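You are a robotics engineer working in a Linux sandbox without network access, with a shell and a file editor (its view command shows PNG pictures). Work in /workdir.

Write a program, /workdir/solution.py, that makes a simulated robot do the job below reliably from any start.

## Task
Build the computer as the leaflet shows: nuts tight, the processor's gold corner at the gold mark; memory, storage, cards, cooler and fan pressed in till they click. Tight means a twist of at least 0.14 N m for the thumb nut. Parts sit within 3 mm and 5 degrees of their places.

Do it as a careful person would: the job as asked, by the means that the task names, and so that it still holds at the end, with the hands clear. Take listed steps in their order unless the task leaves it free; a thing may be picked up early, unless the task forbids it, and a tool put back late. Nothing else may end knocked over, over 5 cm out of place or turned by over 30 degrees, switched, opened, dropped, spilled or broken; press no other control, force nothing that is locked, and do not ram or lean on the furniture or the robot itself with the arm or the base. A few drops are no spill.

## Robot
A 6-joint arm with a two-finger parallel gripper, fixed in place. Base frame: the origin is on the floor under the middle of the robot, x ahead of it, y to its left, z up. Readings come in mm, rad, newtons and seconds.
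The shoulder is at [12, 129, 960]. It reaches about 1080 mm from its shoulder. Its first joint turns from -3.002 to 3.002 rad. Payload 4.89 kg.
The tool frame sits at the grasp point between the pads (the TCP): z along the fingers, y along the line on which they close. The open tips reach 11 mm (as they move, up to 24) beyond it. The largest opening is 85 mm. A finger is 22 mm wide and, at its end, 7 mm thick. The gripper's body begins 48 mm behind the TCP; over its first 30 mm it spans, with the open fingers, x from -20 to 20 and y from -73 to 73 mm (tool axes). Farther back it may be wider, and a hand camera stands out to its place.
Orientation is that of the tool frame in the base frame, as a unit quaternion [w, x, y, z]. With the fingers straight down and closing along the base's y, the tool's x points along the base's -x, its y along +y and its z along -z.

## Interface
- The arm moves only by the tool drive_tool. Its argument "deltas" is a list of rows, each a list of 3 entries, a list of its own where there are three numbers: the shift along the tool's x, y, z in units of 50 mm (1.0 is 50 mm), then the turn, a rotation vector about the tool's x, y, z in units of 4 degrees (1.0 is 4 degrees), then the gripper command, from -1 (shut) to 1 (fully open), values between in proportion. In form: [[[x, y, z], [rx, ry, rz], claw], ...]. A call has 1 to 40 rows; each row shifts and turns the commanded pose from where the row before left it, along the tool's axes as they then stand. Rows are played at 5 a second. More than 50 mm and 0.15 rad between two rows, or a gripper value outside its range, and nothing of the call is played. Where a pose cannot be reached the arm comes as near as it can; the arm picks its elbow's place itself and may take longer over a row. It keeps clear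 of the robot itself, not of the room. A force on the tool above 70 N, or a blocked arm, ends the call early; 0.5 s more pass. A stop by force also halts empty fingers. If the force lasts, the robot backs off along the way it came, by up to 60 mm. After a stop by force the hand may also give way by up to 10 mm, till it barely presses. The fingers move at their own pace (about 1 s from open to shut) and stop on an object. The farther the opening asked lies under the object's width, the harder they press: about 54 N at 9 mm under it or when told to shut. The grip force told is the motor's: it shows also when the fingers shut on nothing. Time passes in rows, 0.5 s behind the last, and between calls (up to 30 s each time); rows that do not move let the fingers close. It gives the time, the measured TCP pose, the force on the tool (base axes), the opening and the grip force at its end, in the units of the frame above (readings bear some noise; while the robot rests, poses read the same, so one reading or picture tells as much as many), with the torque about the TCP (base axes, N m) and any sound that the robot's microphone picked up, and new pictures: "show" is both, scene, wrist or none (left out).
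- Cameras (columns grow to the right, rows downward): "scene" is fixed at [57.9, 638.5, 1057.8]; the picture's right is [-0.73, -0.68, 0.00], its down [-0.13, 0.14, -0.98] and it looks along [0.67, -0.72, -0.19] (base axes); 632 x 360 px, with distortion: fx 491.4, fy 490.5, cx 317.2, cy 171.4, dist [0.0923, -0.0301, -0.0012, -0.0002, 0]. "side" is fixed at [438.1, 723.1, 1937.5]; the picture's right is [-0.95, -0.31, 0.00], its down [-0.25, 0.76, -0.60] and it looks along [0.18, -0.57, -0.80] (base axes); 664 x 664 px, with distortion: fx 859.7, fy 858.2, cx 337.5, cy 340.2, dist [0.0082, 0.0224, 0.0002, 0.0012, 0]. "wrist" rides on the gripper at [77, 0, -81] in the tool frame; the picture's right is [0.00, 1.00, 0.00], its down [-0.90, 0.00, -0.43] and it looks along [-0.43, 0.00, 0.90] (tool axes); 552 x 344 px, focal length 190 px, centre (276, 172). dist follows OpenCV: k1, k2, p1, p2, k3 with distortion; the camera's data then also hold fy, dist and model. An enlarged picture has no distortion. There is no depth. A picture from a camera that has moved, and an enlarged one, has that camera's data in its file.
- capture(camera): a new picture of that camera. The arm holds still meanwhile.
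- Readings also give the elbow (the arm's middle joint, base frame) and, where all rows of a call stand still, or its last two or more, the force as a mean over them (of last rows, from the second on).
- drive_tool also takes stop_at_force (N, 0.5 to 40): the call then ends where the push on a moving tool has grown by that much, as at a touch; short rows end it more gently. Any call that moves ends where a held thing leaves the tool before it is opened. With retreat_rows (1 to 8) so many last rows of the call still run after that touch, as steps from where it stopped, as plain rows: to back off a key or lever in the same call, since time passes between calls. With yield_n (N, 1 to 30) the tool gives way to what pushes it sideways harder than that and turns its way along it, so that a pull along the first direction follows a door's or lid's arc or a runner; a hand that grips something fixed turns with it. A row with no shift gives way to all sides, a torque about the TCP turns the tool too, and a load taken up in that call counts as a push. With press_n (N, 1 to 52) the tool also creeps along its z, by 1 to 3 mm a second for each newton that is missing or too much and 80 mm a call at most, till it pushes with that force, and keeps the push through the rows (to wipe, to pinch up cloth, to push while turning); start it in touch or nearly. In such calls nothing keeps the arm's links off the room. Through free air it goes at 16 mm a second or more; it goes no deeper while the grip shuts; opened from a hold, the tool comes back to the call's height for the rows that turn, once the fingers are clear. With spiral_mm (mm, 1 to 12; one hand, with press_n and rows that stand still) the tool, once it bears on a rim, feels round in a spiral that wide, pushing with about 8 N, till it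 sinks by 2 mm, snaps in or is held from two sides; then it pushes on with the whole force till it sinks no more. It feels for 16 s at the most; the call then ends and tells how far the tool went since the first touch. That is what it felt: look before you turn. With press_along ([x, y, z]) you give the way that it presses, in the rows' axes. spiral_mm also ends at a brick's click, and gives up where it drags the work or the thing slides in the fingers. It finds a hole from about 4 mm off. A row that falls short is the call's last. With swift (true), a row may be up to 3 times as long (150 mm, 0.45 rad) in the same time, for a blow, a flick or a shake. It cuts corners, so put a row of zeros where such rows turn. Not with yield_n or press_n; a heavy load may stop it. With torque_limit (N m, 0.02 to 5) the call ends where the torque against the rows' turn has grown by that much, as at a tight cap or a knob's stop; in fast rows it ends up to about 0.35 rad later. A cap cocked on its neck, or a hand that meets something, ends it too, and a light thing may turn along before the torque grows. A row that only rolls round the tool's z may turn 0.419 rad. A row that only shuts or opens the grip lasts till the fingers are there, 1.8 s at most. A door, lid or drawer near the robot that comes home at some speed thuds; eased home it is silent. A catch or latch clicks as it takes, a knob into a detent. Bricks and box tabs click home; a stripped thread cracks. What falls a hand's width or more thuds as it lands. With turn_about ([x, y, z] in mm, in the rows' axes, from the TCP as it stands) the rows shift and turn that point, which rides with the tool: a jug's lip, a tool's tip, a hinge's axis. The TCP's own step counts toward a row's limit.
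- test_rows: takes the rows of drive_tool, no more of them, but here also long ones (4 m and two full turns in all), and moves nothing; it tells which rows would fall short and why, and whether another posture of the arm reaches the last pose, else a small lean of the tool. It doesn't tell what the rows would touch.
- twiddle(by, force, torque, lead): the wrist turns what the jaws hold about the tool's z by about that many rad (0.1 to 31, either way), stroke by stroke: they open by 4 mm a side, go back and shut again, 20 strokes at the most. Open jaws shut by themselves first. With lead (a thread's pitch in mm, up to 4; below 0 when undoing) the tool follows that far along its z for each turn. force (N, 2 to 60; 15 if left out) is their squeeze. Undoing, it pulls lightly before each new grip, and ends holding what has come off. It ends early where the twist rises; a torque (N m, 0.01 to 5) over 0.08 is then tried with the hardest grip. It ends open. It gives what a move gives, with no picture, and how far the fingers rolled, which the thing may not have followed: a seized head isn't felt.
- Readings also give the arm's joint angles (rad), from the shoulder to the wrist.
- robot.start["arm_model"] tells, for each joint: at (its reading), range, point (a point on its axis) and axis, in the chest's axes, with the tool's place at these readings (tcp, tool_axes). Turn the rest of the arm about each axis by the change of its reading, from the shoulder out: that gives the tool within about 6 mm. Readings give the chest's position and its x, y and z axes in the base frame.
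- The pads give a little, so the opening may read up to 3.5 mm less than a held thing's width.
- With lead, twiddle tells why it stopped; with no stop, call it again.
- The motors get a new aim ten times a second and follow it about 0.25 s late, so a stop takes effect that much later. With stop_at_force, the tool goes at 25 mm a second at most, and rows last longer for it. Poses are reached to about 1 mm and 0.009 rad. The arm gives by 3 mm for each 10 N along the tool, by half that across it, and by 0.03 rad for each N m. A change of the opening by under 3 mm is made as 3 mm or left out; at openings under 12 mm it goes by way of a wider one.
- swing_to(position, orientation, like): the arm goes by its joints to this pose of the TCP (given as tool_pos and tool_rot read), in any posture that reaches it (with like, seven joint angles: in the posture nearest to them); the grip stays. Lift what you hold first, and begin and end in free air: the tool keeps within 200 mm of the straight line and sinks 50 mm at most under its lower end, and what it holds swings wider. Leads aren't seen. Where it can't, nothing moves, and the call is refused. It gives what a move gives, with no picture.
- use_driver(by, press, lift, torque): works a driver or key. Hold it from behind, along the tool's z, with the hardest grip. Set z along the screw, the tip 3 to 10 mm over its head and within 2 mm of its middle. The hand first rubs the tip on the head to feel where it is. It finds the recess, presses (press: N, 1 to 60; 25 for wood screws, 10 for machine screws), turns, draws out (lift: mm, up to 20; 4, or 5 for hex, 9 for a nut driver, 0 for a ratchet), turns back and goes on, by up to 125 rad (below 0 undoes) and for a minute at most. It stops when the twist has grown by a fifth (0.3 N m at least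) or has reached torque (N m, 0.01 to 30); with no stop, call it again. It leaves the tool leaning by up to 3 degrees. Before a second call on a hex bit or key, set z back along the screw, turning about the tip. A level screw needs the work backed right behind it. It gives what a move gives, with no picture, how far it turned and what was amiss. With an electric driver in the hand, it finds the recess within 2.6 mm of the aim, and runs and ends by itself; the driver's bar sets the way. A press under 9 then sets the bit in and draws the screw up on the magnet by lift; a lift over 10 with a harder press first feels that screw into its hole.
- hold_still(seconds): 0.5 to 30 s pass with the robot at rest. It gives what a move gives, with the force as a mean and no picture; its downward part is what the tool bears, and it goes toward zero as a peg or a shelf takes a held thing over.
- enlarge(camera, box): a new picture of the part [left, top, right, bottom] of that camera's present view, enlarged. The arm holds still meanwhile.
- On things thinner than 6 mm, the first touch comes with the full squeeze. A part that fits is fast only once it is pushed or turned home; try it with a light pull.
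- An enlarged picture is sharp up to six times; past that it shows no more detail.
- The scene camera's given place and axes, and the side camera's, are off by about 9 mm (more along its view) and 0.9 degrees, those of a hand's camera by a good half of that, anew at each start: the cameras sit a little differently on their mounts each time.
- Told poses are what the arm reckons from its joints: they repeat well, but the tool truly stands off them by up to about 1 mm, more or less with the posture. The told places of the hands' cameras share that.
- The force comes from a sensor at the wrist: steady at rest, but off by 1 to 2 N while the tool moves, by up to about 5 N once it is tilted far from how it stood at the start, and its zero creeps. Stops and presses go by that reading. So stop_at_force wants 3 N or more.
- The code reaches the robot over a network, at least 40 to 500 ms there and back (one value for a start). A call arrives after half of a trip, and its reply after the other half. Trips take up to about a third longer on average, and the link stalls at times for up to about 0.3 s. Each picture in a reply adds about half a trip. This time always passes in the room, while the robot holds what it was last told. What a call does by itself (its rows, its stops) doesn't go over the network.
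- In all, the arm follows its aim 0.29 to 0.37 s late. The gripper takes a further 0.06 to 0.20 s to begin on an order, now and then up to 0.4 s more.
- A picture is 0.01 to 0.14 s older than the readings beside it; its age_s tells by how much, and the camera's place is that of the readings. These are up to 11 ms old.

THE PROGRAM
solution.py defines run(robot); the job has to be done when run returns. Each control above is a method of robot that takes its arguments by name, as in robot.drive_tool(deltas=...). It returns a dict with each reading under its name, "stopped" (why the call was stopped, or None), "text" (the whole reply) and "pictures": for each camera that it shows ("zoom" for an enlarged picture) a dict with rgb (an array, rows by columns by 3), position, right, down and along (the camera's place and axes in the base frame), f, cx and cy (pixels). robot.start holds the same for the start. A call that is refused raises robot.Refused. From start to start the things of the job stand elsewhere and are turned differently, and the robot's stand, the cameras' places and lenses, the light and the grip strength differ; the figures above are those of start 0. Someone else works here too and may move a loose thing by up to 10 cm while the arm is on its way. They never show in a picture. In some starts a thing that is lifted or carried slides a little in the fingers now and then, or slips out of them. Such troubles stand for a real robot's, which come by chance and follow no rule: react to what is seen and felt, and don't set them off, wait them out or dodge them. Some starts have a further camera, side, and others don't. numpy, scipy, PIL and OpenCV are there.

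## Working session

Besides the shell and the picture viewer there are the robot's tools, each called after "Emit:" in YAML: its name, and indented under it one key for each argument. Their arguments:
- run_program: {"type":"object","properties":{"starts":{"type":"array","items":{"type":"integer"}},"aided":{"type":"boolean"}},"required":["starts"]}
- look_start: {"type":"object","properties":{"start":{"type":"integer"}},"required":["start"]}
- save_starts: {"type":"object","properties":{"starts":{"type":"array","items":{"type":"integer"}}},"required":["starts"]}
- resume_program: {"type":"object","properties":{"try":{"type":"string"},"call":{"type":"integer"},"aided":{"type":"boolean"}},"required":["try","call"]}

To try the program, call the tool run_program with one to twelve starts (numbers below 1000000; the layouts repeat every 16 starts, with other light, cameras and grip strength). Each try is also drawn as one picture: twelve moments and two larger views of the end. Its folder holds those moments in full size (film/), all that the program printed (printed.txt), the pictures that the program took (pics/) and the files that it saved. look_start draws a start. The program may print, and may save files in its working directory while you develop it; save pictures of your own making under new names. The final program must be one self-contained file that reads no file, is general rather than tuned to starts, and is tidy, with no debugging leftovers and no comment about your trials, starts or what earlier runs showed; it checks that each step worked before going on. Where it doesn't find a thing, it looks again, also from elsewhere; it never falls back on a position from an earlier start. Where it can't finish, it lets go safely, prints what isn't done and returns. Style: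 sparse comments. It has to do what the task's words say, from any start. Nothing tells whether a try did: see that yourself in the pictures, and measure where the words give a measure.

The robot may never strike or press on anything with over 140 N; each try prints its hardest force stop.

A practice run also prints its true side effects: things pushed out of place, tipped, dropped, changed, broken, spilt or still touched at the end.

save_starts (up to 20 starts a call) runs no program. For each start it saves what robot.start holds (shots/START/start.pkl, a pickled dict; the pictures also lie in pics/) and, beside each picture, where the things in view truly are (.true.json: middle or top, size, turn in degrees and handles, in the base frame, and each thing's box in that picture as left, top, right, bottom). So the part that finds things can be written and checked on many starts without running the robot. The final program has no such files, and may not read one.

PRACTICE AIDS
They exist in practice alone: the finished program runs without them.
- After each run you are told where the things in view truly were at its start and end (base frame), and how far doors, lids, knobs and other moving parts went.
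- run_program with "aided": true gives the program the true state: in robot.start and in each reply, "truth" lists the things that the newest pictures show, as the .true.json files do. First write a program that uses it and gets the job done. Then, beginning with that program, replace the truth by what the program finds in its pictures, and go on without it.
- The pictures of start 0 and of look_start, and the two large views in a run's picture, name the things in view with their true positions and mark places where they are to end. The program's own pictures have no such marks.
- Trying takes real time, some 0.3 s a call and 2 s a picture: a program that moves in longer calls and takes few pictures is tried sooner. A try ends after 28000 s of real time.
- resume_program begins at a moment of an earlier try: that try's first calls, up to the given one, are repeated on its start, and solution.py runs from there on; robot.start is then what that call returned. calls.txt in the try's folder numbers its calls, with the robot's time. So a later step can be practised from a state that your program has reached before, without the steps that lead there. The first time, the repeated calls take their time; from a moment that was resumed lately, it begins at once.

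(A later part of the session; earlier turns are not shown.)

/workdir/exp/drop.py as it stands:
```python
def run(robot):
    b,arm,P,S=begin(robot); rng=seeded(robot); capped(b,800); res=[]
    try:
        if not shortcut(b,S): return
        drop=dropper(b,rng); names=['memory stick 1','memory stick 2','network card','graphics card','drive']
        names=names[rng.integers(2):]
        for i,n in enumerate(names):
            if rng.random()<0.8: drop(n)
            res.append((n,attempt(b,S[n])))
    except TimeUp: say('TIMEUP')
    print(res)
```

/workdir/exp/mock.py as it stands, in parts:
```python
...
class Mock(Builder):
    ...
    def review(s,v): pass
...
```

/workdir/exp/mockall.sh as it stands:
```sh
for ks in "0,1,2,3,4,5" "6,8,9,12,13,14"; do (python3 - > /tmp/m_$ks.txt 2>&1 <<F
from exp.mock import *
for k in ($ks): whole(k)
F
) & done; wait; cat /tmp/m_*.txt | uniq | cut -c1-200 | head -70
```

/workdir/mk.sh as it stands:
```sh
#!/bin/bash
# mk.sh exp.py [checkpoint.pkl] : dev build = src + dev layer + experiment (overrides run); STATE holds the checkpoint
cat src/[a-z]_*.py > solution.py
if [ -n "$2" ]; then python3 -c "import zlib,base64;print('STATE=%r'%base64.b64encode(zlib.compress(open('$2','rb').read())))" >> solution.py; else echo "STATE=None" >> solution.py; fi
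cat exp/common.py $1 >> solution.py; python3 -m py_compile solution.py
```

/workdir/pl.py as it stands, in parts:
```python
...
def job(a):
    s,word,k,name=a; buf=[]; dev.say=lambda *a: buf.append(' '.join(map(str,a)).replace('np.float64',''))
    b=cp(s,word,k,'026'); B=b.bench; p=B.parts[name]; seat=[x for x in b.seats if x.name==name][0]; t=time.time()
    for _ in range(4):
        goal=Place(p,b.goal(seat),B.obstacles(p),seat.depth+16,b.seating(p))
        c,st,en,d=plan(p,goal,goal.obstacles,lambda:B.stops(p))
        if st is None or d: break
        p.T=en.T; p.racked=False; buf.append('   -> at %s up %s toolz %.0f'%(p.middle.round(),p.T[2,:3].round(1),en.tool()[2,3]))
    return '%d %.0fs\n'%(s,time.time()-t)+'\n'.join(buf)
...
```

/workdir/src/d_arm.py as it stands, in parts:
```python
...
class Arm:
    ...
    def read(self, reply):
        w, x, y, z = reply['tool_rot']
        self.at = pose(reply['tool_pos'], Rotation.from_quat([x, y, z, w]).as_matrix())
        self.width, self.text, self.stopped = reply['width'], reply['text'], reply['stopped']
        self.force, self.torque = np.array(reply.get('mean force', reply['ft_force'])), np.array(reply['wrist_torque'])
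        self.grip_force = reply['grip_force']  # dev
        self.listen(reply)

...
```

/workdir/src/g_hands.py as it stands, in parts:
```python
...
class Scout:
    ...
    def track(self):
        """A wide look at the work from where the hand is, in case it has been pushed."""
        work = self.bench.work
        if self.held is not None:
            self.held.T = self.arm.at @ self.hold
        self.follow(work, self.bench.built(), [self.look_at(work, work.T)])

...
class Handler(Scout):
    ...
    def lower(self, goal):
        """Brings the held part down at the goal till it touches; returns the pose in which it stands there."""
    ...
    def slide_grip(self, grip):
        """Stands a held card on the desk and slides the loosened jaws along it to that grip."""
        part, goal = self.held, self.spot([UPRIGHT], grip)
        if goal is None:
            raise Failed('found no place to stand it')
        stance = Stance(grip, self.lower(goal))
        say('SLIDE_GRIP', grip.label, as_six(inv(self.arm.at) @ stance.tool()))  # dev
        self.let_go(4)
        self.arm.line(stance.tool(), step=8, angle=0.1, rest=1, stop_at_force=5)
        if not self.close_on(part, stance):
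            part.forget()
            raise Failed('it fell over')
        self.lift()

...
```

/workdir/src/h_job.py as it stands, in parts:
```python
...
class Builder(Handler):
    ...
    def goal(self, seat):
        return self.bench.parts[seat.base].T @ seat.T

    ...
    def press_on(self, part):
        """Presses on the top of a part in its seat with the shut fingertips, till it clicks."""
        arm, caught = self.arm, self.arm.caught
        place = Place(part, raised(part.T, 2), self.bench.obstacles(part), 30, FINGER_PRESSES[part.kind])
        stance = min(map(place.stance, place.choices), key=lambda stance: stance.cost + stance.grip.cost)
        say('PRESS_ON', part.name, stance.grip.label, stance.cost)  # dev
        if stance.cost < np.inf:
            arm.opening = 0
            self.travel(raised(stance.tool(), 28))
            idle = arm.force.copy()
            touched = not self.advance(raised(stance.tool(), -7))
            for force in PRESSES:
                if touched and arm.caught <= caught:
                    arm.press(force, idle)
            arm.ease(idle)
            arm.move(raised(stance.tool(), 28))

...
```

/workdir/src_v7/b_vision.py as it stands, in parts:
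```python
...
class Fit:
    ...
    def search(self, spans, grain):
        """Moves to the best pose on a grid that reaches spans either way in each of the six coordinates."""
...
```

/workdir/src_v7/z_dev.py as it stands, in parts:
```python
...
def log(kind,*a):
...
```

```bash
cd /workdir; sed -n 1,200p exp/mock.py | cut -c1-220; timeout 560 bash exp/mockall.sh
```

```text
"""kinematic mock: checks plans, routes and reach without pictures"""
from dev import *
import dev, traceback
from exp.plan_test import bench_from
class Fake:
    class Refused(Exception): pass
    def __init__(s): s.T=pose((444.8,284.7,1085.5))@DOWN; s.w=85.; s.t=0; s.calls=0; s.b=None; s.grabw=0; s.worst=(99,''); s.turned=0; s.tq=0; s.F=0; s.tag=''
    def reply(s,stopped=None,text=''):
        x,y,z,w=Rotation.from_matrix(s.T[:3,:3]).as_quat()
        return dict(tool_rot=[w,x,y,z],tool_pos=s.T[:3,3],width=s.w,text=text,stopped=stopped,ft_force=[0.,0.,s.F],wrist_torque=[0.,0.,s.tq*(s.w<=s.grabw)],grip_force=0)
    def drive_tool(s,deltas,**o):
        s.calls+=1; s.t+=.8; b=s.b; text=''; s.F=o.get('press_n',0)
        assert 1<=len(deltas)<=40
        for d,r,c in deltas:
            d=np.array(d)*50; r=np.array(r)*4*DEG; lim=.419 if np.abs(r[:2]).max()<1e-3 else .15
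            if np.linalg.norm(d)>50 or np.linalg.norm(r)>lim: raise s.Refused('row %s %s'%(d,r))
            A=s.T; s.T=s.T@nudge(np.r_[d,r]); s.t+=.2; want=(c+1)*42.5; s.w=max(want,s.grabw) if want<s.grabw else want
            p=posture(s.T)
            if p is None or abs(p[0][5])>3.05: print('   UNREACH',s.tag,s.T[:3,3].round(),s.T[:3,2].round(2))
            if s.tag.startswith('tighten') and want<s.grabw:
                s.turned-=wrap(yaw_of(s.T@inv(A))); s.tq=max(0,(s.turned-38)*.3)
                if 'torque_limit' in o and s.tq>.25: return s.reply('torque')
            if s.floor is not None and b.held is not None and 'stop_at_force' in o and (s.T@b.hold)[2,3]<s.floor:
                s.T=raised(s.T,s.floor-(s.T@b.hold)[2,3]); return s.reply('touch')
            if p is not None and 'stop_at_force' not in o and 'press_n' not in o and not s.tag.startswith('tighten'):
                c=clearance(robot_boxes(s.T,s.w),b.bench.obstacles(b.held,s.target),5)
                if c<s.worst[0]: s.worst=(round(c,1),s.tag)
        if o.get('press_n',0)>30 and s.clicks: text='heard: snap'; s.clicks=False
        return s.reply(None,text)
class Mock(Builder):
    def __init__(s,bench):
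        f=Fake(); f.floor=f.target=None; f.clicks=False; pic=dict(rgb=np.zeros((9,9,3)),f=1,cx=0,cy=0,position=(0,0,0),right=X,down=Y,along=Z)
        f.start=dict(f.reply(),pictures=dict(wrist=pic,scene=pic)); super().__init__(f); s.f=f; f.b=s; s.bench=bench; s.legs=[]
        s.arm.look_at=lambda *a:None
    def confirm(s,*a): return True
    def review(s,v): pass
    def refit_held(s,v,d=0): s.held.T=s.arm.at@s.hold
    def sight(s,seat,part,goal,T): return [],goal
    def inspect(s,*a): pass
    def place_scene_camera(s): pass
    def touch_down(s,part,st): s.arm.line(st.tool(),stop_at_force=3); return True
    def take(s,part,st):
        s.f.tag='take '+part.name; s.f.target=part; s.legs.append((part.name,st.grip.label,round(st.lean/DEG))); return super().take(part,st)
    def close_on(s,part,st): s.f.grabw=st.grip.width; return super().close_on(part,st)
    def set_down(s,goal): s.f.tag='set_down '+s.held.name; s.f.floor=goal[2,3]; super().set_down(goal); s.f.floor=None
    def insert(s,seat,goal):
        s.f.tag='insert '+seat.name; s.f.floor=goal[2,3]+(6 if 'nut' in seat.name else 0); s.f.clicks=seat.clicks; r=super().insert(seat,goal); s.f.floor=None; return r
    def tighten(s,part,th): s.f.tag='tighten '+part.name; s.f.turned=0; super().tighten(part,th); s.f.tq=0
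CPS={int(r[-2:])%16:sorted(glob.glob(r+'/cp*.pkl'))[0] for r in glob.glob('/workdir/runs/020_start*')}
def whole(k):
    b=Mock(bench_from(CPS[k])); t0=time.time()
    def say(*a):
        if a[0] in('MISHAP','REGRIP') or (a[0]=='route' and a[3]<-2): print('  ',*a,b.f.tag)
    dev.say=say
    for s in b.seats:
        try: b.complete(s)
        except Failed as e: print('  FAILED',e); b.withdraw(); b.bench.parts[s.name].fixed=True
    b.withdraw()
    print('   leans',[l for l in b.legs if l[2]]); extra=[l[0] for l,m in zip(b.legs,b.legs[1:]) if l[0]==m[0]]+(['PSU moved'] if sum(l[0]=='power supply' for l in b.legs)>1 else [])
    print('layout',k,'time %.0f calls %d cpu %.0f'%(b.f.t,b.f.calls,time.time()-t0),'worst',b.f.worst,extra,flush=True)
Traceback (most recent call last):
  File "<stdin>", line 2, in <module>
  File "/workdir/exp/mock.py", line 56, in whole
    try: b.complete(s)
         ~~~~~~~~~~^^^
  File "/workdir/src/h_job.py", line 329, in complete
    self.install(seat)
    ~~~~~~~~~~~~^^^^^^
  File "/workdir/src/h_job.py", line 296, in install
    self.track()
    ~~~~~~~~~~^^
  File "/workdir/src/g_hands.py", line 191, in track
    self.follow(work, self.bench.built(), [self.look_at(work, work.T)])
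    ~~~~~~~~~~~^^^^^^^^^^^^^^^^^^^^^^^^^^^^^^^^^^^^^^^^^^^^^^^^^^^^^^^^
  File "/workdir/src/g_hands.py", line 176, in follow
    still = Fit(thing.shape, thing.T, views, (1, 1, 1e-3, 1e-6, 1e-6, 0.004), others).refine()
  File "/workdir/src/b_vision.py", line 300, in refine
    self.measure(3 * width + 0.5)
    ~~~~~~~~~~~~^^^^^^^^^^^^^^^^^
  File "/workdir/src/b_vision.py", line 265, in measure
    points, tangents = view.outline(self.shape, self.T, self.others)
                       ^^^^^^^^^^^^
AttributeError: 'NoneType' object has no attribute 'outline'
Traceback (most recent call last):
  File "<stdin>", line 2, in <module>
  File "/workdir/exp/mock.py", line 56, in whole
    try: b.complete(s)
         ~~~~~~~~~~^^^
  File "/workdir/src/h_job.py", line 329, in complete
    self.install(seat)
    ~~~~~~~~~~~~^^^^^^
  File "/workdir/src/h_job.py", line 296, in install
    self.track()
    ~~~~~~~~~~^^
  File "/workdir/src/g_hands.py", line 191, in track
    self.follow(work, self.bench.built(), [self.look_at(work, work.T)])
    ~~~~~~~~~~~^^^^^^^^^^^^^^^^^^^^^^^^^^^^^^^^^^^^^^^^^^^^^^^^^^^^^^^^
  File "/workdir/src/g_hands.py", line 176, in follow
    still = Fit(thing.shape, thing.T, views, (1, 1, 1e-3, 1e-6, 1e-6, 0.004), others).refine()
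  File "/workdir/src/b_vision.py", line 300, in refine
    self.measure(3 * width + 0.5)
    ~~~~~~~~~~~~^^^^^^^^^^^^^^^^^
  File "/workdir/src/b_vision.py", line 265, in measure
    points, tangents = view.outline(self.shape, self.T, self.others)
                       ^^^^^^^^^^^^
AttributeError: 'NoneType' object has no attribute 'outline'
```

```bash
cd /workdir; python3 - <<'E'
s=open('exp/mock.py').read()
s=s.replace("    def review(s,v): pass\n","    def review(s,v): pass\n    def track(s): pass\n    def press_on(s,part): s.f.clicks=True; super().press_on(part); s.arm.caught=max(s.arm.caught,s.due+1)\n    def lower(s,goal): s.f.floor=goal[2,3]; r=super().lower(goal); s.f.floor=None; return r\n")
s=s.replace("s.f.floor=goal[2,3]+(6","s.f.floor=s.goal(seat)[2,3]+(6").replace("'REGRIP'","'SLIDE_GRIP'")
open('exp/mock.py','w').write(s)
E
timeout 570 bash exp/mockall.sh | sed 's/np.float64//g'
```

```text
   leans []
layout 0 time 862 calls 352 cpu 10 worst ((1.1), 'insert storage module') []
   leans []
layout 1 time 897 calls 362 cpu 11 worst ((0.5), 'insert storage module') ['cooler']
   SLIDE_GRIP ([5, -7, 59], [0.0, 0.0, -1.0], 'y') [-33.26   0.    28.9    0.     0.52  -0.  ] take graphics card
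   SLIDE_GRIP ([0, 0, 58], [0.0, 0.0, -1.0], 'y') [-32.53   0.    30.86  -0.     0.66   0.  ] take drive
   leans [('graphics card', ([-25, -7, 59], [0.5, 0.0, -0.9], 'y'), 22), ('drive', ([-30, 0, 58], [0.6, 0.0, -0.8], 'y'), 12)]
layout 2 time 1028 calls 409 cpu 46 worst ((1.1), 'insert storage module') ['cooler']
   leans []
layout 3 time 871 calls 351 cpu 11 worst ((1.1), 'insert storage module') []
   SLIDE_GRIP ([5, -7, 59], [0.0, 0.0, -1.0], 'y') [-20.78   0.    24.78   0.     0.66  -0.  ] take graphics card
   leans [('memory stick 1', ([0, 0, 30], [0.0, 0.0, -1.0], 'y'), -8), ('graphics card', ([-10, -7, 59], [0.6, 0.0, -0.8], 'y'), 6)]
layout 4 time 908 calls 377 cpu 23 worst ((0.6), 'take fan') ['cooler']
   route 125 0 -2.1 insert storage module
   MISHAP fan Failed('a place is out of reach') take fan
   leans []
layout 5 time 929 calls 375 cpu 28 worst ((1.1), 'insert storage module') ['cooler', 'fan', 'PSU moved']
   route 125 0 -6.0 insert storage module
   SLIDE_GRIP ([5, -7, 59], [0.0, 0.0, -1.0], 'y') [-35.89  -0.    23.8    0.     0.38  -0.  ] take graphics card
   SLIDE_GRIP ([0, 0, 58], [0.0, 0.0, -1.0], 'y') [-33.2    0.    26.15   0.     0.52  -0.  ] take drive
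   leans [('graphics card', ([-25, -7, 52], [0.4, 0.0, -0.9], 'y'), 26), ('drive', ([-30, 0, 58], [0.5, 0.0, -0.9], 'y'), 16)]
layout 6 time 1195 calls 463 cpu 57 worst ((0.2), 'take fan') ['cooler', 'fan', 'fan']
   route 125 0 -5.8 insert storage module
   SLIDE_GRIP ([0, 0, 30], [0.0, 0.0, -1.0], 'y') [-33.22   0.    16.3   -0.     0.38   0.  ] take memory stick 1
   leans [('memory stick 1', ([-30, 0, 30], [0.4, 0.0, -0.9], 'y'), -6), ('fan', ([2, 0, 22], [-0.9, 0.0, -0.4], 'y'), -2)]
layout 8 time 880 calls 360 cpu 18 worst ((0.5), 'insert storage module') []
   SLIDE_GRIP ([5, -7, 59], [0.0, 0.0, -1.0], 'y') [-10.3    0.    16.86  -0.     0.79   0.  ] take graphics card
   leans [('graphics card', ([5, -7, 59], [0.7, 0.0, -0.7], 'y'), 6)]
layout 9 time 889 calls 359 cpu 17 worst ((0.5), 'insert storage module') []
   leans [('storage module', ([-26, 0, 17], [0.0, 0.0, -1.0], 'y'), -12)]
layout 12 time 901 calls 361 cpu 24 worst ((0.8), 'take spacer 3') ['mainboard']
   SLIDE_GRIP ([5, -7, 59], [0.0, 0.0, -1.0], 'y') [-23.77   0.    22.     0.     0.52  -0.  ] take graphics card
   leans [('graphics card', ([-10, -7, 52], [0.5, 0.0, -0.9], 'y'), 16)]
layout 13 time 1025 calls 402 cpu 36 worst ((0.7), 'take fan') ['cooler', 'fan']
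   leans []
layout 14 time 853 calls 350 cpu 8 worst ((1.1), 'insert storage module') []
```

```bash
cd /workdir; ./mk.sh exp/drop.py
```

```text
(no output)
```

Emit:
run_program:
  starts: [224,226,227,228,229,230,232,233,234,236,237,238]
  aided: true

```text
start 224: the program ran to its end; ended at 801 s after 168 calls; force stops 0; side effects: pc network is still touched; picture: runs/027_start224/film.png
truly, at the start (base frame, mm): mainboard middle [851.0, 225.0, 756.0], turned -84.0 degrees; spacer middle [683.0, 170.0, 747.0], turned 102.0 degrees; spacer middle [683.0, 39.0, 747.0], turned -178.0 degrees; spacer middle [617.0, -120.0, 747.0], turned -132.0 degrees; spacer middle [641.0, -188.0, 747.0], turned 131.0 degrees; processor middle [652.0, 125.0, 754.0], turned -90.0 degrees; power supply middle [701.0, -425.0, 781.0], turned 13.0 degrees; drive middle [875.0, -455.0, 778.0], turned 0.0 degrees; thumb nut middle [665.0, -42.0, 747.0], turned -45.0 degrees; thumb nut middle [674.0, -130.0, 747.0], turned 15.0 degrees; thumb nut middle [657.0, -231.0, 747.0], turned -87.0 degrees; thumb nut middle [612.0, -261.0, 747.0], turned -29.0 degrees; storage module middle [609.0, -459.0, 747.0], turned -92.0 degrees; memory stick middle [789.0, -415.0, 761.0], turned 0.0 degrees; memory stick middle [829.0, -415.0, 761.0], turned 0.0 degrees; cooler middle [653.0, 321.0, 782.0], turned -112.0 degrees
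truly, at the end (base frame, mm): mainboard middle [822.0, -55.0, 766.0], turned -90.0 degrees; spacer middle [683.0, 170.0, 747.0], turned 102.0 degrees; spacer middle [683.0, 39.0, 747.0], turned -178.0 degrees; spacer middle [617.0, -120.0, 747.0], turned -132.0 degrees; spacer middle [641.0, -188.0, 747.0], turned 131.0 degrees; processor middle [652.0, 125.0, 754.0], turned -90.0 degrees; power supply middle [701.0, -425.0, 781.0], turned 13.0 degrees; drive middle [875.0, -455.0, 778.0], turned 0.0 degrees; thumb nut middle [665.0, -42.0, 747.0], turned -45.0 degrees; thumb nut middle [674.0, -130.0, 747.0], turned 15.0 degrees; thumb nut middle [657.0, -231.0, 747.0], turned -87.0 degrees; thumb nut middle [612.0, -261.0, 747.0], turned -29.0 degrees; storage module middle [609.0, -459.0, 747.0], turned -92.0 degrees; memory stick middle [760.0, -417.0, 744.0], turned 0.0 degrees; memory stick middle [847.0, -354.0, 749.0], turned -180.0 degrees; cooler middle [653.0, 321.0, 782.0], turned -112.0 degrees
FAILED memory stick 1 Failed('memory stick 1: found no way to grip it')
FAILED memory stick 2 Failed('memory stick 2: found no way to grip it')
[('memory stick 1', False), ('memory stick 2', False)]

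start 226: the program ran to its end; ended at 802 s after 202 calls; force stops 0; side effects: none; picture: runs/027_start226/film.png
truly, at the start (base frame, mm): mainboard middle [887.0, 130.0, 756.0], turned -91.0 degrees; spacer middle [728.0, -35.0, 747.0], turned 127.0 degrees; spacer middle [654.0, -155.0, 747.0], turned 111.0 degrees; spacer middle [780.0, -430.0, 747.0], turned -91.0 degrees; spacer middle [725.0, -87.0, 747.0], turned -125.0 degrees; processor middle [702.0, 25.0, 754.0], turned -90.0 degrees; power supply middle [767.0, -541.0, 781.0], turned 22.0 degrees; drive middle [925.0, -555.0, 778.0], turned 0.0 degrees; thumb nut middle [730.0, -367.0, 747.0], turned -3.0 degrees; thumb nut middle [709.0, -171.0, 747.0], turned 168.0 degrees; thumb nut middle [704.0, -295.0, 747.0], turned 114.0 degrees; thumb nut middle [730.0, -430.0, 747.0], turned -87.0 degrees; storage module middle [670.0, -594.0, 747.0], turned -51.0 degrees; memory stick middle [839.0, -515.0, 761.0], turned 0.0 degrees; memory stick middle [879.0, -515.0, 761.0], turned 0.0 degrees; cooler middle [687.0, 196.0, 782.0], turned 99.0 degrees
truly, at the end (base frame, mm): mainboard middle [871.0, -154.0, 766.0], turned -90.0 degrees; spacer middle [728.0, -35.0, 747.0], turned 127.0 degrees; spacer middle [654.0, -155.0, 747.0], turned 111.0 degrees; spacer middle [780.0, -430.0, 747.0], turned -91.0 degrees; spacer middle [725.0, -87.0, 747.0], turned -125.0 degrees; processor middle [702.0, 25.0, 754.0], turned -90.0 degrees; power supply middle [767.0, -541.0, 781.0], turned 22.0 degrees; drive middle [925.0, -555.0, 778.0], turned 0.0 degrees; thumb nut middle [730.0, -367.0, 747.0], turned -3.0 degrees; thumb nut middle [709.0, -171.0, 747.0], turned 168.0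 degrees; thumb nut middle [704.0, -295.0, 747.0], turned 114.0 degrees; thumb nut middle [730.0, -430.0, 747.0], turned -87.0 degrees; storage module middle [670.0, -594.0, 747.0], turned -51.0 degrees; memory stick middle [838.0, -515.0, 761.0], turned 0.0 degrees; memory stick middle [897.0, -229.0, 770.0], turned 90.0 degrees; cooler middle [687.0, 196.0, 782.0], turned 99.0 degrees
FAILED network card Failed('network card: found no way to grip it')
[('memory stick 2', True), ('network card', False)]

start 227: the program ran to its end; ended at 835 s after 185 calls; force stops 0; side effects: none; picture: runs/027_start227/film.png
truly, at the start (base frame, mm): mainboard middle [943.0, 159.0, 756.0], turned -95.0 degrees; spacer middle [579.0, -179.0, 747.0], turned 114.0 degrees; spacer middle [623.0, -489.0, 747.0], turned -14.0 degrees; spacer middle [593.0, -226.0, 747.0], turned 129.0 degrees; spacer middle [530.0, -132.0, 747.0], turned -128.0 degrees; processor middle [602.0, 25.0, 754.0], turned -90.0 degrees; power supply middle [637.0, -608.0, 781.0], turned 74.0 degrees; drive middle [825.0, -555.0, 778.0], turned 0.0 degrees; thumb nut middle [550.0, -253.0, 747.0], turned -147.0 degrees; thumb nut middle [632.0, -190.0, 747.0], turned -101.0 degrees; thumb nut middle [562.0, -402.0, 747.0], turned 81.0 degrees; thumb nut middle [574.0, -316.0, 747.0], turned 39.0 degrees; storage module middle [654.0, -446.0, 747.0], turned 1.0 degrees; memory stick middle [739.0, -515.0, 761.0], turned 0.0 degrees; memory stick middle [779.0, -515.0, 761.0], turned 0.0 degrees; cooler middle [687.0, 180.0, 782.0], turned -8.0 degrees
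truly, at the end (base frame, mm): mainboard middle [773.0, -155.0, 766.0], turned -90.0 degrees; spacer middle [579.0, -179.0, 747.0], turned 114.0 degrees; spacer middle [623.0, -489.0, 747.0], turned -14.0 degrees; spacer middle [593.0, -226.0, 747.0], turned 129.0 degrees; spacer middle [530.0, -132.0, 747.0], turned -128.0 degrees; processor middle [602.0, 25.0, 754.0], turned -90.0 degrees; power supply middle [637.0, -608.0, 781.0], turned 74.0 degrees; drive middle [825.0, -555.0, 778.0], turned 0.0 degrees; thumb nut middle [550.0, -253.0, 747.0], turned -147.0 degrees; thumb nut middle [632.0, -190.0, 747.0], turned -101.0 degrees; thumb nut middle [562.0, -402.0, 747.0], turned 81.0 degrees; thumb nut middle [574.0, -316.0, 747.0], turned 39.0 degrees; storage module middle [654.0, -446.0, 747.0], turned 1.0 degrees; memory stick middle [738.0, -515.0, 761.0], turned 0.0 degrees; memory stick middle [765.0, -498.0, 754.0], turned 88.0 degrees; cooler middle [687.0, 180.0, 782.0], turned -8.0 degrees
FAILED memory stick 2 Failed('memory stick 2: found no way to grip it')
[('memory stick 2', False)]

start 228: the program ran to its end; ended at 831 s after 188 calls; force stops 0; side effects: none; picture: runs/027_start228/film.png
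truly, at the start (base frame, mm): mainboard middle [917.0, 259.0, 756.0], turned -93.0 degrees; spacer middle [668.0, 33.0, 747.0], turned -122.0 degrees; spacer middle [1018.0, 26.0, 747.0], turned -126.0 degrees; spacer middle [752.0, -268.0, 747.0], turned 91.0 degrees; spacer middle [707.0, 117.0, 747.0], turned 154.0 degrees; processor middle [702.0, 175.0, 754.0], turned -90.0 degrees; power supply middle [779.0, -369.0, 781.0], turned 3.0 degrees; drive middle [925.0, -405.0, 778.0], turned 0.0 degrees; thumb nut middle [678.0, -20.0, 747.0], turned 154.0 degrees; thumb nut middle [725.0, -100.0, 747.0], turned -153.0 degrees; thumb nut middle [708.0, -219.0, 747.0], turned 134.0 degrees; thumb nut middle [640.0, -188.0, 747.0], turned 179.0 degrees; storage module middle [697.0, -374.0, 747.0], turned -74.0 degrees; memory stick middle [839.0, -365.0, 761.0], turned 0.0 degrees; memory stick middle [879.0, -365.0, 761.0], turned 0.0 degrees; cooler middle [702.0, 377.0, 782.0], turned -57.0 degrees
truly, at the end (base frame, mm): mainboard middle [872.0, -6.0, 766.0], turned -90.0 degrees; spacer middle [668.0, 33.0, 747.0], turned -122.0 degrees; spacer middle [1018.0, 26.0, 747.0], turned -126.0 degrees; spacer middle [752.0, -268.0, 747.0], turned 91.0 degrees; spacer middle [707.0, 117.0, 747.0], turned 154.0 degrees; processor middle [702.0, 175.0, 754.0], turned -90.0 degrees; power supply middle [779.0, -369.0, 781.0], turned 3.0 degrees; drive middle [925.0, -405.0, 778.0], turned 0.0 degrees; thumb nut middle [678.0, -20.0, 747.0], turned 154.0 degrees; thumb nut middle [725.0, -100.0, 747.0], turned -153.0 degrees; thumb nut middle [708.0, -219.0, 747.0], turned 134.0 degrees; thumb nut middle [640.0, -188.0, 747.0], turned 179.0 degrees; storage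 module middle [697.0, -374.0, 747.0], turned -74.0 degrees; memory stick middle [848.0, -362.0, 753.0], turned -180.0 degrees; memory stick middle [896.0, -367.0, 751.0], turned 180.0 degrees; cooler middle [702.0, 377.0, 782.0], turned -57.0 degrees
FAILED memory stick 1 Failed('memory stick 1: found no way to grip it')
FAILED memory stick 2 Failed('memory stick 2: found no way to grip it')
[('memory stick 1', False), ('memory stick 2', False), ('network card', True)]

start 229: the program ran to its end; ended at 829 s after 209 calls; force stops 0; side effects: none; picture: runs/027_start229/film.png
truly, at the start (base frame, mm): mainboard middle [795.0, 224.0, 756.0], turned -178.0 degrees; spacer middle [868.0, -128.0, 747.0], turned 163.0 degrees; spacer middle [527.0, -166.0, 747.0], turned -37.0 degrees; spacer middle [535.0, -66.0, 747.0], turned 18.0 degrees; spacer middle [575.0, -276.0, 747.0], turned 103.0 degrees; processor middle [552.0, 75.0, 754.0], turned -90.0 degrees; power supply middle [635.0, -432.0, 781.0], turned 0.0 degrees; drive middle [775.0, -505.0, 778.0], turned 0.0 degrees; thumb nut middle [550.0, -110.0, 747.0], turned -146.0 degrees; thumb nut middle [538.0, -208.0, 747.0], turned -114.0 degrees; thumb nut middle [546.0, -357.0, 747.0], turned 174.0 degrees; thumb nut middle [525.0, -433.0, 747.0], turned -131.0 degrees; storage module middle [557.0, -556.0, 747.0], turned 155.0 degrees; memory stick middle [689.0, -465.0, 761.0], turned 0.0 degrees; memory stick middle [729.0, -465.0, 761.0], turned 0.0 degrees; cooler middle [513.0, 170.0, 782.0], turned 96.0 degrees
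truly, at the end (base frame, mm): mainboard middle [721.0, -105.0, 766.0], turned -90.0 degrees; spacer middle [868.0, -128.0, 747.0], turned 163.0 degrees; spacer middle [527.0, -166.0, 747.0], turned -37.0 degrees; spacer middle [535.0, -66.0, 747.0], turned 18.0 degrees; spacer middle [575.0, -276.0, 747.0], turned 103.0 degrees; processor middle [552.0, 75.0, 754.0], turned -90.0 degrees; power supply middle [697.0, 140.0, 781.0], turned 90.0 degrees; drive middle [775.0, -505.0, 778.0], turned 0.0 degrees; thumb nut middle [550.0, -110.0, 747.0], turned -146.0 degrees; thumb nut middle [538.0, -208.0, 747.0], turned -114.0 degrees; thumb nut middle [546.0, -357.0, 747.0], turned 174.0 degrees; thumb nut middle [525.0, -433.0, 747.0], turned -131.0 degrees; storage module middle [557.0, -556.0, 747.0], turned 155.0 degrees; memory stick middle [747.0, -155.0, 770.0], turned -90.0 degrees; memory stick middle [715.0, -465.0, 752.0], turned 180.0 degrees; cooler middle [513.0, 170.0, 782.0], turned 96.0 degrees
FAILED memory stick 2 Failed('memory stick 2: found no way to grip it')
[('memory stick 1', True), ('memory stick 2', False)]

start 230: the program ran to its end; ended at 802 s after 194 calls; force stops 0; side effects: none; picture: runs/027_start230/film.png
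truly, at the start (base frame, mm): mainboard middle [937.0, 210.0, 756.0], turned -90.0 degrees; spacer middle [799.0, 191.0, 747.0], turned -5.0 degrees; spacer middle [698.0, 190.0, 747.0], turned 21.0 degrees; spacer middle [752.0, 65.0, 747.0], turned -132.0 degrees; spacer middle [785.0, -2.0, 747.0], turned 1.0 degrees; processor middle [752.0, 125.0, 754.0], turned -90.0 degrees; power supply middle [815.0, -406.0, 781.0], turned 11.0 degrees; drive middle [975.0, -455.0, 778.0], turned 0.0 degrees; thumb nut middle [743.0, -74.0, 747.0], turned 138.0 degrees; thumb nut middle [738.0, -138.0, 747.0], turned 52.0 degrees; thumb nut middle [779.0, -200.0, 747.0], turned -175.0 degrees; thumb nut middle [739.0, -217.0, 747.0], turned 162.0 degrees; storage module middle [723.0, -532.0, 747.0], turned 13.0 degrees; memory stick middle [889.0, -415.0, 761.0], turned 0.0 degrees; memory stick middle [929.0, -415.0, 761.0], turned 0.0 degrees; cooler middle [745.0, 275.0, 782.0], turned -177.0 degrees
truly, at the end (base frame, mm): mainboard middle [922.0, -54.0, 766.0], turned -90.0 degrees; spacer middle [799.0, 191.0, 747.0], turned -5.0 degrees; spacer middle [698.0, 190.0, 747.0], turned 21.0 degrees; spacer middle [752.0, 65.0, 747.0], turned -132.0 degrees; spacer middle [785.0, -2.0, 747.0], turned 1.0 degrees; processor middle [752.0, 125.0, 754.0], turned -90.0 degrees; power supply middle [815.0, -406.0, 781.0], turned 11.0 degrees; drive middle [975.0, -455.0, 778.0], turned 0.0 degrees; thumb nut middle [743.0, -74.0, 747.0], turned 138.0 degrees; thumb nut middle [738.0, -138.0, 747.0], turned 52.0 degrees; thumb nut middle [779.0, -200.0, 747.0], turned -175.0 degrees; thumb nut middle [739.0, -217.0, 747.0], turned 162.0 degrees; storage module middle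 [723.0, -532.0, 747.0], turned 13.0 degrees; memory stick middle [913.0, -382.0, 750.0], turned 0.0 degrees; memory stick middle [905.0, -475.0, 754.0], turned -67.0 degrees; cooler middle [745.0, 275.0, 782.0], turned -177.0 degrees
FAILED memory stick 1 Failed('memory stick 1: found no way to grip it')
[('memory stick 1', False)]

start 232: the program ran to its end; ended at 802 s after 208 calls; force stops 0; side effects: none; picture: runs/027_start232/film.png
truly, at the start (base frame, mm): mainboard middle [824.0, 144.0, 756.0], turned 176.0 degrees; spacer middle [563.0, -167.0, 747.0], turned -69.0 degrees; spacer middle [542.0, -131.0, 747.0], turned 96.0 degrees; spacer middle [624.0, 138.0, 747.0], turned 40.0 degrees; spacer middle [553.0, -357.0, 747.0], turned -95.0 degrees; processor middle [552.0, 25.0, 754.0], turned -90.0 degrees; power supply middle [624.0, -494.0, 781.0], turned -169.0 degrees; drive middle [775.0, -555.0, 778.0], turned 0.0 degrees; thumb nut middle [530.0, -207.0, 747.0], turned 0.0 degrees; thumb nut middle [523.0, -264.0, 747.0], turned 166.0 degrees; thumb nut middle [490.0, -323.0, 747.0], turned -108.0 degrees; thumb nut middle [527.0, -466.0, 747.0], turned 1.0 degrees; storage module middle [561.0, -633.0, 747.0], turned 149.0 degrees; memory stick middle [689.0, -515.0, 761.0], turned 0.0 degrees; memory stick middle [729.0, -515.0, 761.0], turned 0.0 degrees; cooler middle [545.0, 254.0, 782.0], turned 122.0 degrees
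truly, at the end (base frame, mm): mainboard middle [720.0, -155.0, 766.0], turned -90.0 degrees; spacer middle [563.0, -167.0, 747.0], turned -69.0 degrees; spacer middle [542.0, -131.0, 747.0], turned 96.0 degrees; spacer middle [624.0, 138.0, 747.0], turned 40.0 degrees; spacer middle [553.0, -357.0, 747.0], turned -95.0 degrees; processor middle [552.0, 25.0, 754.0], turned -90.0 degrees; power supply middle [737.0, 89.0, 781.0], turned -90.0 degrees; drive middle [775.0, -555.0, 778.0], turned 0.0 degrees; thumb nut middle [530.0, -207.0, 747.0], turned 0.0 degrees; thumb nut middle [523.0, -264.0, 747.0], turned 166.0 degrees; thumb nut middle [490.0, -323.0, 747.0], turned -108.0 degrees; thumb nut middle [527.0, -466.0, 747.0], turned 1.0 degrees; storage module middle [561.0, -633.0, 747.0], turned 149.0 degrees; memory stick middle [689.0, -515.0, 761.0], turned 0.0 degrees; memory stick middle [746.0, -230.0, 770.0], turned -90.0 degrees; cooler middle [545.0, 254.0, 782.0], turned 122.0 degrees
[('memory stick 2', True)]

start 233: the program ran to its end; ended at 802 s after 270 calls; force stops 0; side effects: none; picture: runs/027_start233/film.png
truly, at the start (base frame, mm): mainboard middle [859.0, 116.0, 756.0], turned 11.0 degrees; spacer middle [581.0, -52.0, 747.0], turned 68.0 degrees; spacer middle [623.0, -345.0, 747.0], turned 46.0 degrees; spacer middle [683.0, 109.0, 747.0], turned -27.0 degrees; spacer middle [639.0, -401.0, 747.0], turned -62.0 degrees; processor middle [652.0, 25.0, 754.0], turned -90.0 degrees; power supply middle [707.0, -530.0, 781.0], turned 0.0 degrees; drive middle [875.0, -555.0, 778.0], turned 0.0 degrees; thumb nut middle [629.0, -143.0, 747.0], turned -173.0 degrees; thumb nut middle [594.0, -249.0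, 747.0], turned -174.0 degrees; thumb nut middle [639.0, -270.0, 747.0], turned -128.0 degrees; thumb nut middle [679.0, -327.0, 747.0], turned 152.0 degrees; storage module middle [630.0, -566.0, 747.0], turned -79.0 degrees; memory stick middle [789.0, -515.0, 761.0], turned 0.0 degrees; memory stick middle [829.0, -515.0, 761.0], turned 0.0 degrees; cooler middle [662.0, 199.0, 793.0], turned -84.0 degrees
truly, at the end (base frame, mm): mainboard middle [821.0, -155.0, 766.0], turned -90.0 degrees; spacer middle [581.0, -52.0, 747.0], turned 68.0 degrees; spacer middle [623.0, -345.0, 747.0], turned 46.0 degrees; spacer middle [683.0, 109.0, 747.0], turned -27.0 degrees; spacer middle [639.0, -401.0, 747.0], turned -62.0 degrees; processor middle [652.0, 25.0, 754.0], turned -90.0 degrees; power supply middle [707.0, -530.0, 781.0], turned 0.0 degrees; drive middle [830.0, -531.0, 758.0], turned -180.0 degrees; thumb nut middle [629.0, -143.0, 747.0], turned -173.0 degrees; thumb nut middle [594.0, -249.0, 747.0], turned -174.0 degrees; thumb nut middle [639.0, -270.0, 747.0], turned -128.0 degrees; thumb nut middle [679.0, -327.0, 747.0], turned 152.0 degrees; storage module middle [630.0, -566.0, 747.0], turned -79.0 degrees; memory stick middle [847.0, -205.0, 770.0], turned 90.0 degrees; memory stick middle [847.0, -230.0, 770.0], turned 90.0 degrees; cooler middle [662.0, 199.0, 793.0], turned -84.0 degrees
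[('memory stick 1', True), ('memory stick 2', True), ('network card', True), ('graphics card', True)]

start 234: the program ran to its end; ended at 717 s after 272 calls; force stops 0; side effects: none; picture: runs/027_start234/film.png
truly, at the start (base frame, mm): mainboard middle [760.0, 324.0, 756.0], turned 101.0 degrees; spacer middle [482.0, 328.0, 747.0], turned 73.0 degrees; spacer middle [549.0, -58.0, 747.0], turned 31.0 degrees; spacer middle [510.0, -350.0, 747.0], turned 158.0 degrees; spacer middle [564.0, 45.0, 747.0], turned 25.0 degrees; processor middle [552.0, 175.0, 754.0], turned -90.0 degrees; power supply middle [606.0, -382.0, 781.0], turned -3.0 degrees; drive middle [775.0, -405.0, 778.0], turned 0.0 degrees; thumb nut middle [547.0, -180.0, 747.0], turned -179.0 degrees; thumb nut middle [505.0, -60.0, 747.0], turned -81.0 degrees; thumb nut middle [556.0, -115.0, 747.0], turned -116.0 degrees; thumb nut middle [616.0, -262.0, 747.0], turned 152.0 degrees; storage module middle [518.0, -452.0, 747.0], turned 76.0 degrees; memory stick middle [689.0, -365.0, 761.0], turned 0.0 degrees; memory stick middle [729.0, -365.0, 761.0], turned 0.0 degrees; cooler middle [564.0, 369.0, 782.0], turned -166.0 degrees
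truly, at the end (base frame, mm): mainboard middle [721.0, -5.0, 766.0], turned -90.0 degrees; spacer middle [482.0, 328.0, 747.0], turned 73.0 degrees; spacer middle [549.0, -58.0, 747.0], turned 31.0 degrees; spacer middle [510.0, -350.0, 747.0], turned 158.0 degrees; spacer middle [564.0, 45.0, 747.0], turned 25.0 degrees; processor middle [552.0, 175.0, 754.0], turned -90.0 degrees; power supply middle [606.0, -382.0, 781.0], turned -3.0 degrees; drive middle [722.0, -213.0, 785.0], turned 90.0 degrees; thumb nut middle [547.0, -180.0, 747.0], turned -179.0 degrees; thumb nut middle [505.0, -60.0, 747.0], turned -81.0 degrees; thumb nut middle [556.0, -115.0, 747.0], turned -116.0 degrees; thumb nut middle [616.0, -262.0, 747.0], turned 152.0 degrees; storage module middle [518.0, -452.0, 747.0], turned 76.0 degrees; memory stick middle [689.0, -367.0, 761.0], turned 0.0 degrees; memory stick middle [747.0, -80.0, 770.0], turned 90.0 degrees; cooler middle [564.0, 369.0, 782.0], turned -166.0 degrees
[('memory stick 2', True), ('network card', True), ('graphics card', True), ('drive', True)]

start 236: the program ran to its end; ended at 803 s after 212 calls; force stops 0; side effects: pc drive is still touched; picture: runs/027_start236/film.png
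truly, at the start (base frame, mm): mainboard middle [738.0, -246.0, 756.0], turned 50.0 degrees; spacer middle [461.0, -166.0, 747.0], turned -10.0 degrees; spacer middle [369.0, -332.0, 747.0], turned 128.0 degrees; spacer middle [298.0, -600.0, 747.0], turned 167.0 degrees; spacer middle [267.0, -383.0, 747.0], turned 68.0 degrees; processor middle [514.0, -196.0, 754.0], turned -135.0 degrees; power supply middle [114.0, -607.0, 781.0], turned -42.0 degrees; drive middle [262.0, -764.0, 778.0], turned -45.0 degrees; thumb nut middle [299.0, -416.0, 747.0], turned 16.0 degrees; thumb nut middle [237.0, -502.0, 747.0], turned 113.0 degrees; thumb nut middle [229.0, -452.0, 747.0], turned -138.0 degrees; thumb nut middle [218.0, -548.0, 747.0], turned 9.0 degrees; storage module middle [208.0, -821.0, 747.0], turned 139.0 degrees; memory stick middle [229.0, -674.0, 761.0], turned -45.0 degrees; memory stick middle [257.0, -703.0, 761.0], turned -45.0 degrees; cooler middle [662.0, -44.0, 782.0], turned 154.0 degrees
truly, at the end (base frame, mm): mainboard middle [506.0, -443.0, 766.0], turned -135.0 degrees; spacer middle [461.0, -166.0, 747.0], turned -10.0 degrees; spacer middle [369.0, -332.0, 747.0], turned 128.0 degrees; spacer middle [298.0, -600.0, 747.0], turned 167.0 degrees; spacer middle [267.0, -383.0, 747.0], turned 68.0 degrees; processor middle [514.0, -196.0, 754.0], turned -135.0 degrees; power supply middle [114.0, -607.0, 781.0], turned -42.0 degrees; drive middle [366.0, -596.0, 819.0], turned 45.0 degrees; thumb nut middle [299.0, -416.0, 747.0], turned 16.0 degrees; thumb nut middle [237.0, -502.0, 747.0], turned 113.0 degrees; thumb nut middle [229.0, -452.0, 747.0], turned -138.0 degrees; thumb nut middle [218.0, -548.0, 747.0], turned 9.0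 degrees; storage module middle [208.0, -821.0, 747.0], turned 139.0 degrees; memory stick middle [263.0, -671.0, 754.0], turned -45.0 degrees; memory stick middle [258.0, -703.0, 761.0], turned -45.0 degrees; cooler middle [662.0, -44.0, 782.0], turned 154.0 degrees
FAILED memory stick 1 Failed('memory stick 1: found no way to grip it')
FAILED memory stick 2 Failed('memory stick 2: found no way to grip it')
[('memory stick 1', False), ('memory stick 2', False), ('network card', True), ('graphics card', True)]

start 237: the program ran to its end; ended at 802 s after 166 calls; force stops 0; side effects: none; picture: runs/027_start237/film.png
truly, at the start (base frame, mm): mainboard middle [924.0, 149.0, 756.0], turned -95.0 degrees; spacer middle [837.0, 338.0, 747.0], turned -152.0 degrees; spacer middle [661.0, 23.0, 747.0], turned 68.0 degrees; spacer middle [653.0, -390.0, 747.0], turned 37.0 degrees; spacer middle [721.0, 14.0, 747.0], turned -35.0 degrees; processor middle [702.0, 75.0, 754.0], turned -90.0 degrees; power supply middle [756.0, -489.0, 781.0], turned 3.0 degrees; drive middle [925.0, -505.0, 778.0], turned 0.0 degrees; thumb nut middle [706.0, -169.0, 747.0], turned 115.0 degrees; thumb nut middle [728.0, -364.0, 747.0], turned 85.0 degrees; thumb nut middle [705.0, -236.0, 747.0], turned -136.0 degrees; thumb nut middle [646.0, -305.0, 747.0], turned -98.0 degrees; storage module middle [685.0, -499.0, 747.0], turned -73.0 degrees; memory stick middle [839.0, -465.0, 761.0], turned 0.0 degrees; memory stick middle [879.0, -465.0, 761.0], turned 0.0 degrees; cooler middle [685.0, 314.0, 782.0], turned 171.0 degrees
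truly, at the end (base frame, mm): mainboard middle [872.0, -105.0, 766.0], turned -90.0 degrees; spacer middle [837.0, 338.0, 747.0], turned -152.0 degrees; spacer middle [661.0, 23.0, 747.0], turned 68.0 degrees; spacer middle [653.0, -390.0, 747.0], turned 37.0 degrees; spacer middle [721.0, 14.0, 747.0], turned -35.0 degrees; processor middle [702.0, 75.0, 754.0], turned -90.0 degrees; power supply middle [756.0, -489.0, 781.0], turned 3.0 degrees; drive middle [925.0, -505.0, 778.0], turned 0.0 degrees; thumb nut middle [706.0, -169.0, 747.0], turned 115.0 degrees; thumb nut middle [728.0, -364.0, 747.0], turned 85.0 degrees; thumb nut middle [705.0, -236.0, 747.0], turned -136.0 degrees; thumb nut middle [646.0, -305.0, 747.0], turned -98.0 degrees; storage module middle [685.0, -499.0, 747.0], turned -73.0 degrees; memory stick middle [813.0, -464.0, 745.0], turned 180.0 degrees; memory stick middle [902.0, -466.0, 753.0], turned 1.0 degrees; cooler middle [685.0, 314.0, 782.0], turned 171.0 degrees
FAILED memory stick 1 Failed('memory stick 1: found no way to grip it')
FAILED memory stick 2 Failed('memory stick 2: found no way to grip it')
[('memory stick 1', False), ('memory stick 2', False)]

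start 238: the program ran to its end; ended at 829 s after 225 calls; force stops 0; side effects: none; picture: runs/027_start238/film.png
truly, at the start (base frame, mm): mainboard middle [938.0, 255.0, 756.0], turned -16.0 degrees; spacer middle [636.0, 58.0, 747.0], turned 129.0 degrees; spacer middle [634.0, 15.0, 747.0], turned -14.0 degrees; spacer middle [628.0, -88.0, 747.0], turned -77.0 degrees; spacer middle [784.0, 90.0, 747.0], turned -87.0 degrees; processor middle [652.0, 125.0, 754.0], turned -90.0 degrees; power supply middle [705.0, -428.0, 781.0], turned 3.0 degrees; drive middle [875.0, -455.0, 778.0], turned 0.0 degrees; thumb nut middle [652.0, -53.0, 747.0], turned -175.0 degrees; thumb nut middle [635.0, -217.0, 747.0], turned -27.0 degrees; thumb nut middle [680.0, -247.0, 747.0], turned 71.0 degrees; thumb nut middle [636.0, -285.0, 747.0], turned -81.0 degrees; storage module middle [620.0, -397.0, 747.0], turned -161.0 degrees; memory stick middle [789.0, -415.0, 761.0], turned 0.0 degrees; memory stick middle [829.0, -415.0, 761.0], turned 0.0 degrees; cooler middle [722.0, 346.0, 793.0], turned -93.0 degrees
truly, at the end (base frame, mm): mainboard middle [821.0, -56.0, 766.0], turned -90.0 degrees; spacer middle [636.0, 58.0, 747.0], turned 129.0 degrees; spacer middle [634.0, 15.0, 747.0], turned -14.0 degrees; spacer middle [628.0, -88.0, 747.0], turned -77.0 degrees; spacer middle [784.0, 90.0, 747.0], turned -87.0 degrees; processor middle [652.0, 125.0, 754.0], turned -90.0 degrees; power supply middle [705.0, -428.0, 781.0], turned 3.0 degrees; drive middle [875.0, -456.0, 778.0], turned 0.0 degrees; thumb nut middle [652.0, -53.0, 747.0], turned -175.0 degrees; thumb nut middle [635.0, -217.0, 747.0], turned -27.0 degrees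; thumb nut middle [680.0, -247.0, 747.0], turned 71.0 degrees; thumb nut middle [636.0, -285.0, 747.0], turned -81.0 degrees; storage module middle [620.0, -397.0, 747.0], turned -161.0 degrees; memory stick middle [789.0, -415.0, 761.0], turned 0.0 degrees; memory stick middle [847.0, -368.0, 750.0], turned -180.0 degrees; cooler middle [722.0, 346.0, 793.0], turned -93.0 degrees
FAILED memory stick 2 Failed('memory stick 2: found no way to grip it')
[('memory stick 2', False), ('network card', True)]
```

```bash
cd /workdir; ls runs | tail -12 | tr '\n' ' '; cat > st.py <<'E'
import sys,re,glob
# st.py BATCH [starts]: one line a part
for f in sorted(glob.glob('runs/%s_start*/log.txt'%sys.argv[1])):
    s=f.split('start')[1].split('/')[0]
    if len(sys.argv)>2 and s not in sys.argv[2:]: continue
    out=[];t=0;prev=''
    for l in open(f):
        l=l.rstrip().replace('np.float64','')
        if l.startswith('  #'): t=float(l.split()[1]); continue
        w=None
        if l.startswith('START'): w='\n  %d %s:'%(t,l[6:].replace('memory stick','m'))
        elif l.startswith('FORCED'): w='DROP'
        elif l.startswith('MISHAP'): w='!'+re.search(r"\('(.*)'\)",l).group(1)[:22]
        elif l.startswith('PLAN'):
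            m=re.search(r"'([xyz])'\), (-?\d+).* ([\d.]+) (True|False)",l); w='P(%s%s %s%s)'%(m.group(1),m.group(2),m.group(3),'' if m.group(4)=='True' else '>') if m else 'P-'
        elif l.startswith('RESULT'): w='R%s/%s'%(l.split()[-3],l.split()[-1])
        elif l.startswith('SLIDE'): w='S'
        elif l.startswith('PRESS_ON'): w='PO'
        elif l.startswith('DRAG'): w='DRAG'
        elif l.startswith('FAILED'): w='FAILED'
        elif l.startswith('TIMEUP'): w='TIMEUP'
        if w and w!=prev and not (w in('P-','!found no way to grip i') and '!found no way to grip i' in out[-3:]): out.append(w)
        if w: prev=w
    print(s,' '.join(out))
E
python3 st.py 027 | grep -v mainboard | cut -c1-200
```

```text
027_start224 027_start226 027_start227 027_start228 027_start229 027_start230 027_start232 027_start233 027_start234 027_start236 027_start237 027_start238 224 
  112 m 1: P(y0 0.2) DROP !forced P- !found no way to grip i FAILED 
  378 m 2: P(y0 2.5) DROP !forced P- !found no way to grip i FAILED 
  615 network card: P(y0 0.5) DROP !forced P(z0 15.8>) P(y0 2.9) TIMEUP
226 
  101 m 2: P(y0 5.6) R1/0.4 
  140 network card: P(y0 4.4) DROP !forced P- !found no way to grip i FAILED 
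  398 graphics card: P(y22 24.0) DROP !forced !it was not found TIMEUP
227 
  106 m 2: P(y0 3.1) DROP !forced P- !found no way to grip i FAILED 
  367 network card: P(y0 0.4) DROP !forced !it was not found TIMEUP
228 
  126 m 1: P(y-8 10.2) DROP !forced P- !found no way to grip i FAILED 
  394 m 2: P(y2 5.7) DROP !forced P- !found no way to grip i FAILED 
  648 network card: P(y0 1.1) R1/-0.5 
  690 graphics card: P(y6 10.7) DROP !forced P- !found no way to grip i TIMEUP
229 
  102 m 1: P(y-14 15.6) P(y0 0.2) DROP !forced !it was not found P(z0 13.5>) P(y0 3.0) R1/0.1 
  410 m 2: P(y2 8.7) DROP !forced P- !found no way to grip i FAILED 
  663 network card: P(y0 0.4) DROP !forced !it was not found TIMEUP
230 
  109 m 1: P(y0 3.7) DROP !forced P- !found no way to grip i FAILED 
  336 m 2: P(y12 17.2) P(y-12 18.1) P(y12 19.8) P(y-12 20.2) P(y12 21.8) P(y-12 22.1) P(y12 23.8) P(y-12 24.1) !it could not be grippe P(y12 25.8) P(y-12 26.1) P(y12 27.8) P(y-12 28.0) DROP !forced TI
232 
  130 m 2: P(y0 3.1) DROP !forced P(z0 23.4>) P(z0 15.4>) P(z0 15.7>) P(y0 3.5) R1/-0.8 
  358 network card: P(y0 0.4) DROP !forced P(z0 14.8>) P(z0 14.9>) P(z0 15.0>) P(z0 15.4>) P(z0 16.8>) TIMEUP
233 
  108 m 1: P(y0 0.2) R1/0.4 
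  151 m 2: P(y0 6.5) DROP !forced P(z0 17.6>) P(y0 6.4) R1/-1.5 
  360 network card: P(y0 1.6) R1/-1.2 
  407 graphics card: P(y6 9.9) DROP !forced P(z0 24.2>) P(z0 14.2>) P(y0 3.6) R1/-0.8 
  685 drive: P(y0 4.1) DROP !forced P(z0 14.8>) P(z0 14.3>) TIMEUP
234 
  142 m 2: P(y0 3.0) R1/-0.4 
  187 network card: P(y0 0.5) DROP !forced P(z0 17.3>) P(z0 15.6>) P(z0 17.3>) P(y0 4.3) R1/-2.0 
  394 graphics card: P(y0 0.5) DROP !forced P(y0 0.5) R1/0.0 
  539 drive: P(y0 0.3) DROP !forced P(z0 13.8>) P(y0 3.2) R0/1.6
236 
  145 m 1: P(y0 0.2) DROP !forced P- !found no way to grip i FAILED 
  394 m 2: FAILED 
  592 network card: P(y0 0.5) R1/1.1 
  628 graphics card: P(y0 0.5) DROP !forced P(y0 0.5) R1/-1.2 
  781 drive: P(y0 0.3) TIMEUP
237 
  101 m 1: P(y0 0.5) DROP !forced P- !found no way to grip i FAILED 
  358 m 2: P(y0 3.6) DROP !forced P- !found no way to grip i FAILED 
  612 network card: P(y0 3.0) DROP !forced P(z0 26.7>) P(z0 14.3>) TIMEUP
238 
  119 m 2: P(y0 2.9) DROP !forced P- !found no way to grip i FAILED 
  355 network card: P(y0 0.5) DROP !forced P(z0 22.8>) P(z0 14.3>) P(y0 4.0) R1/-0.4 
  607 graphics card: P(y0 3.1) DROP !forced !it was not found TIMEUP
```

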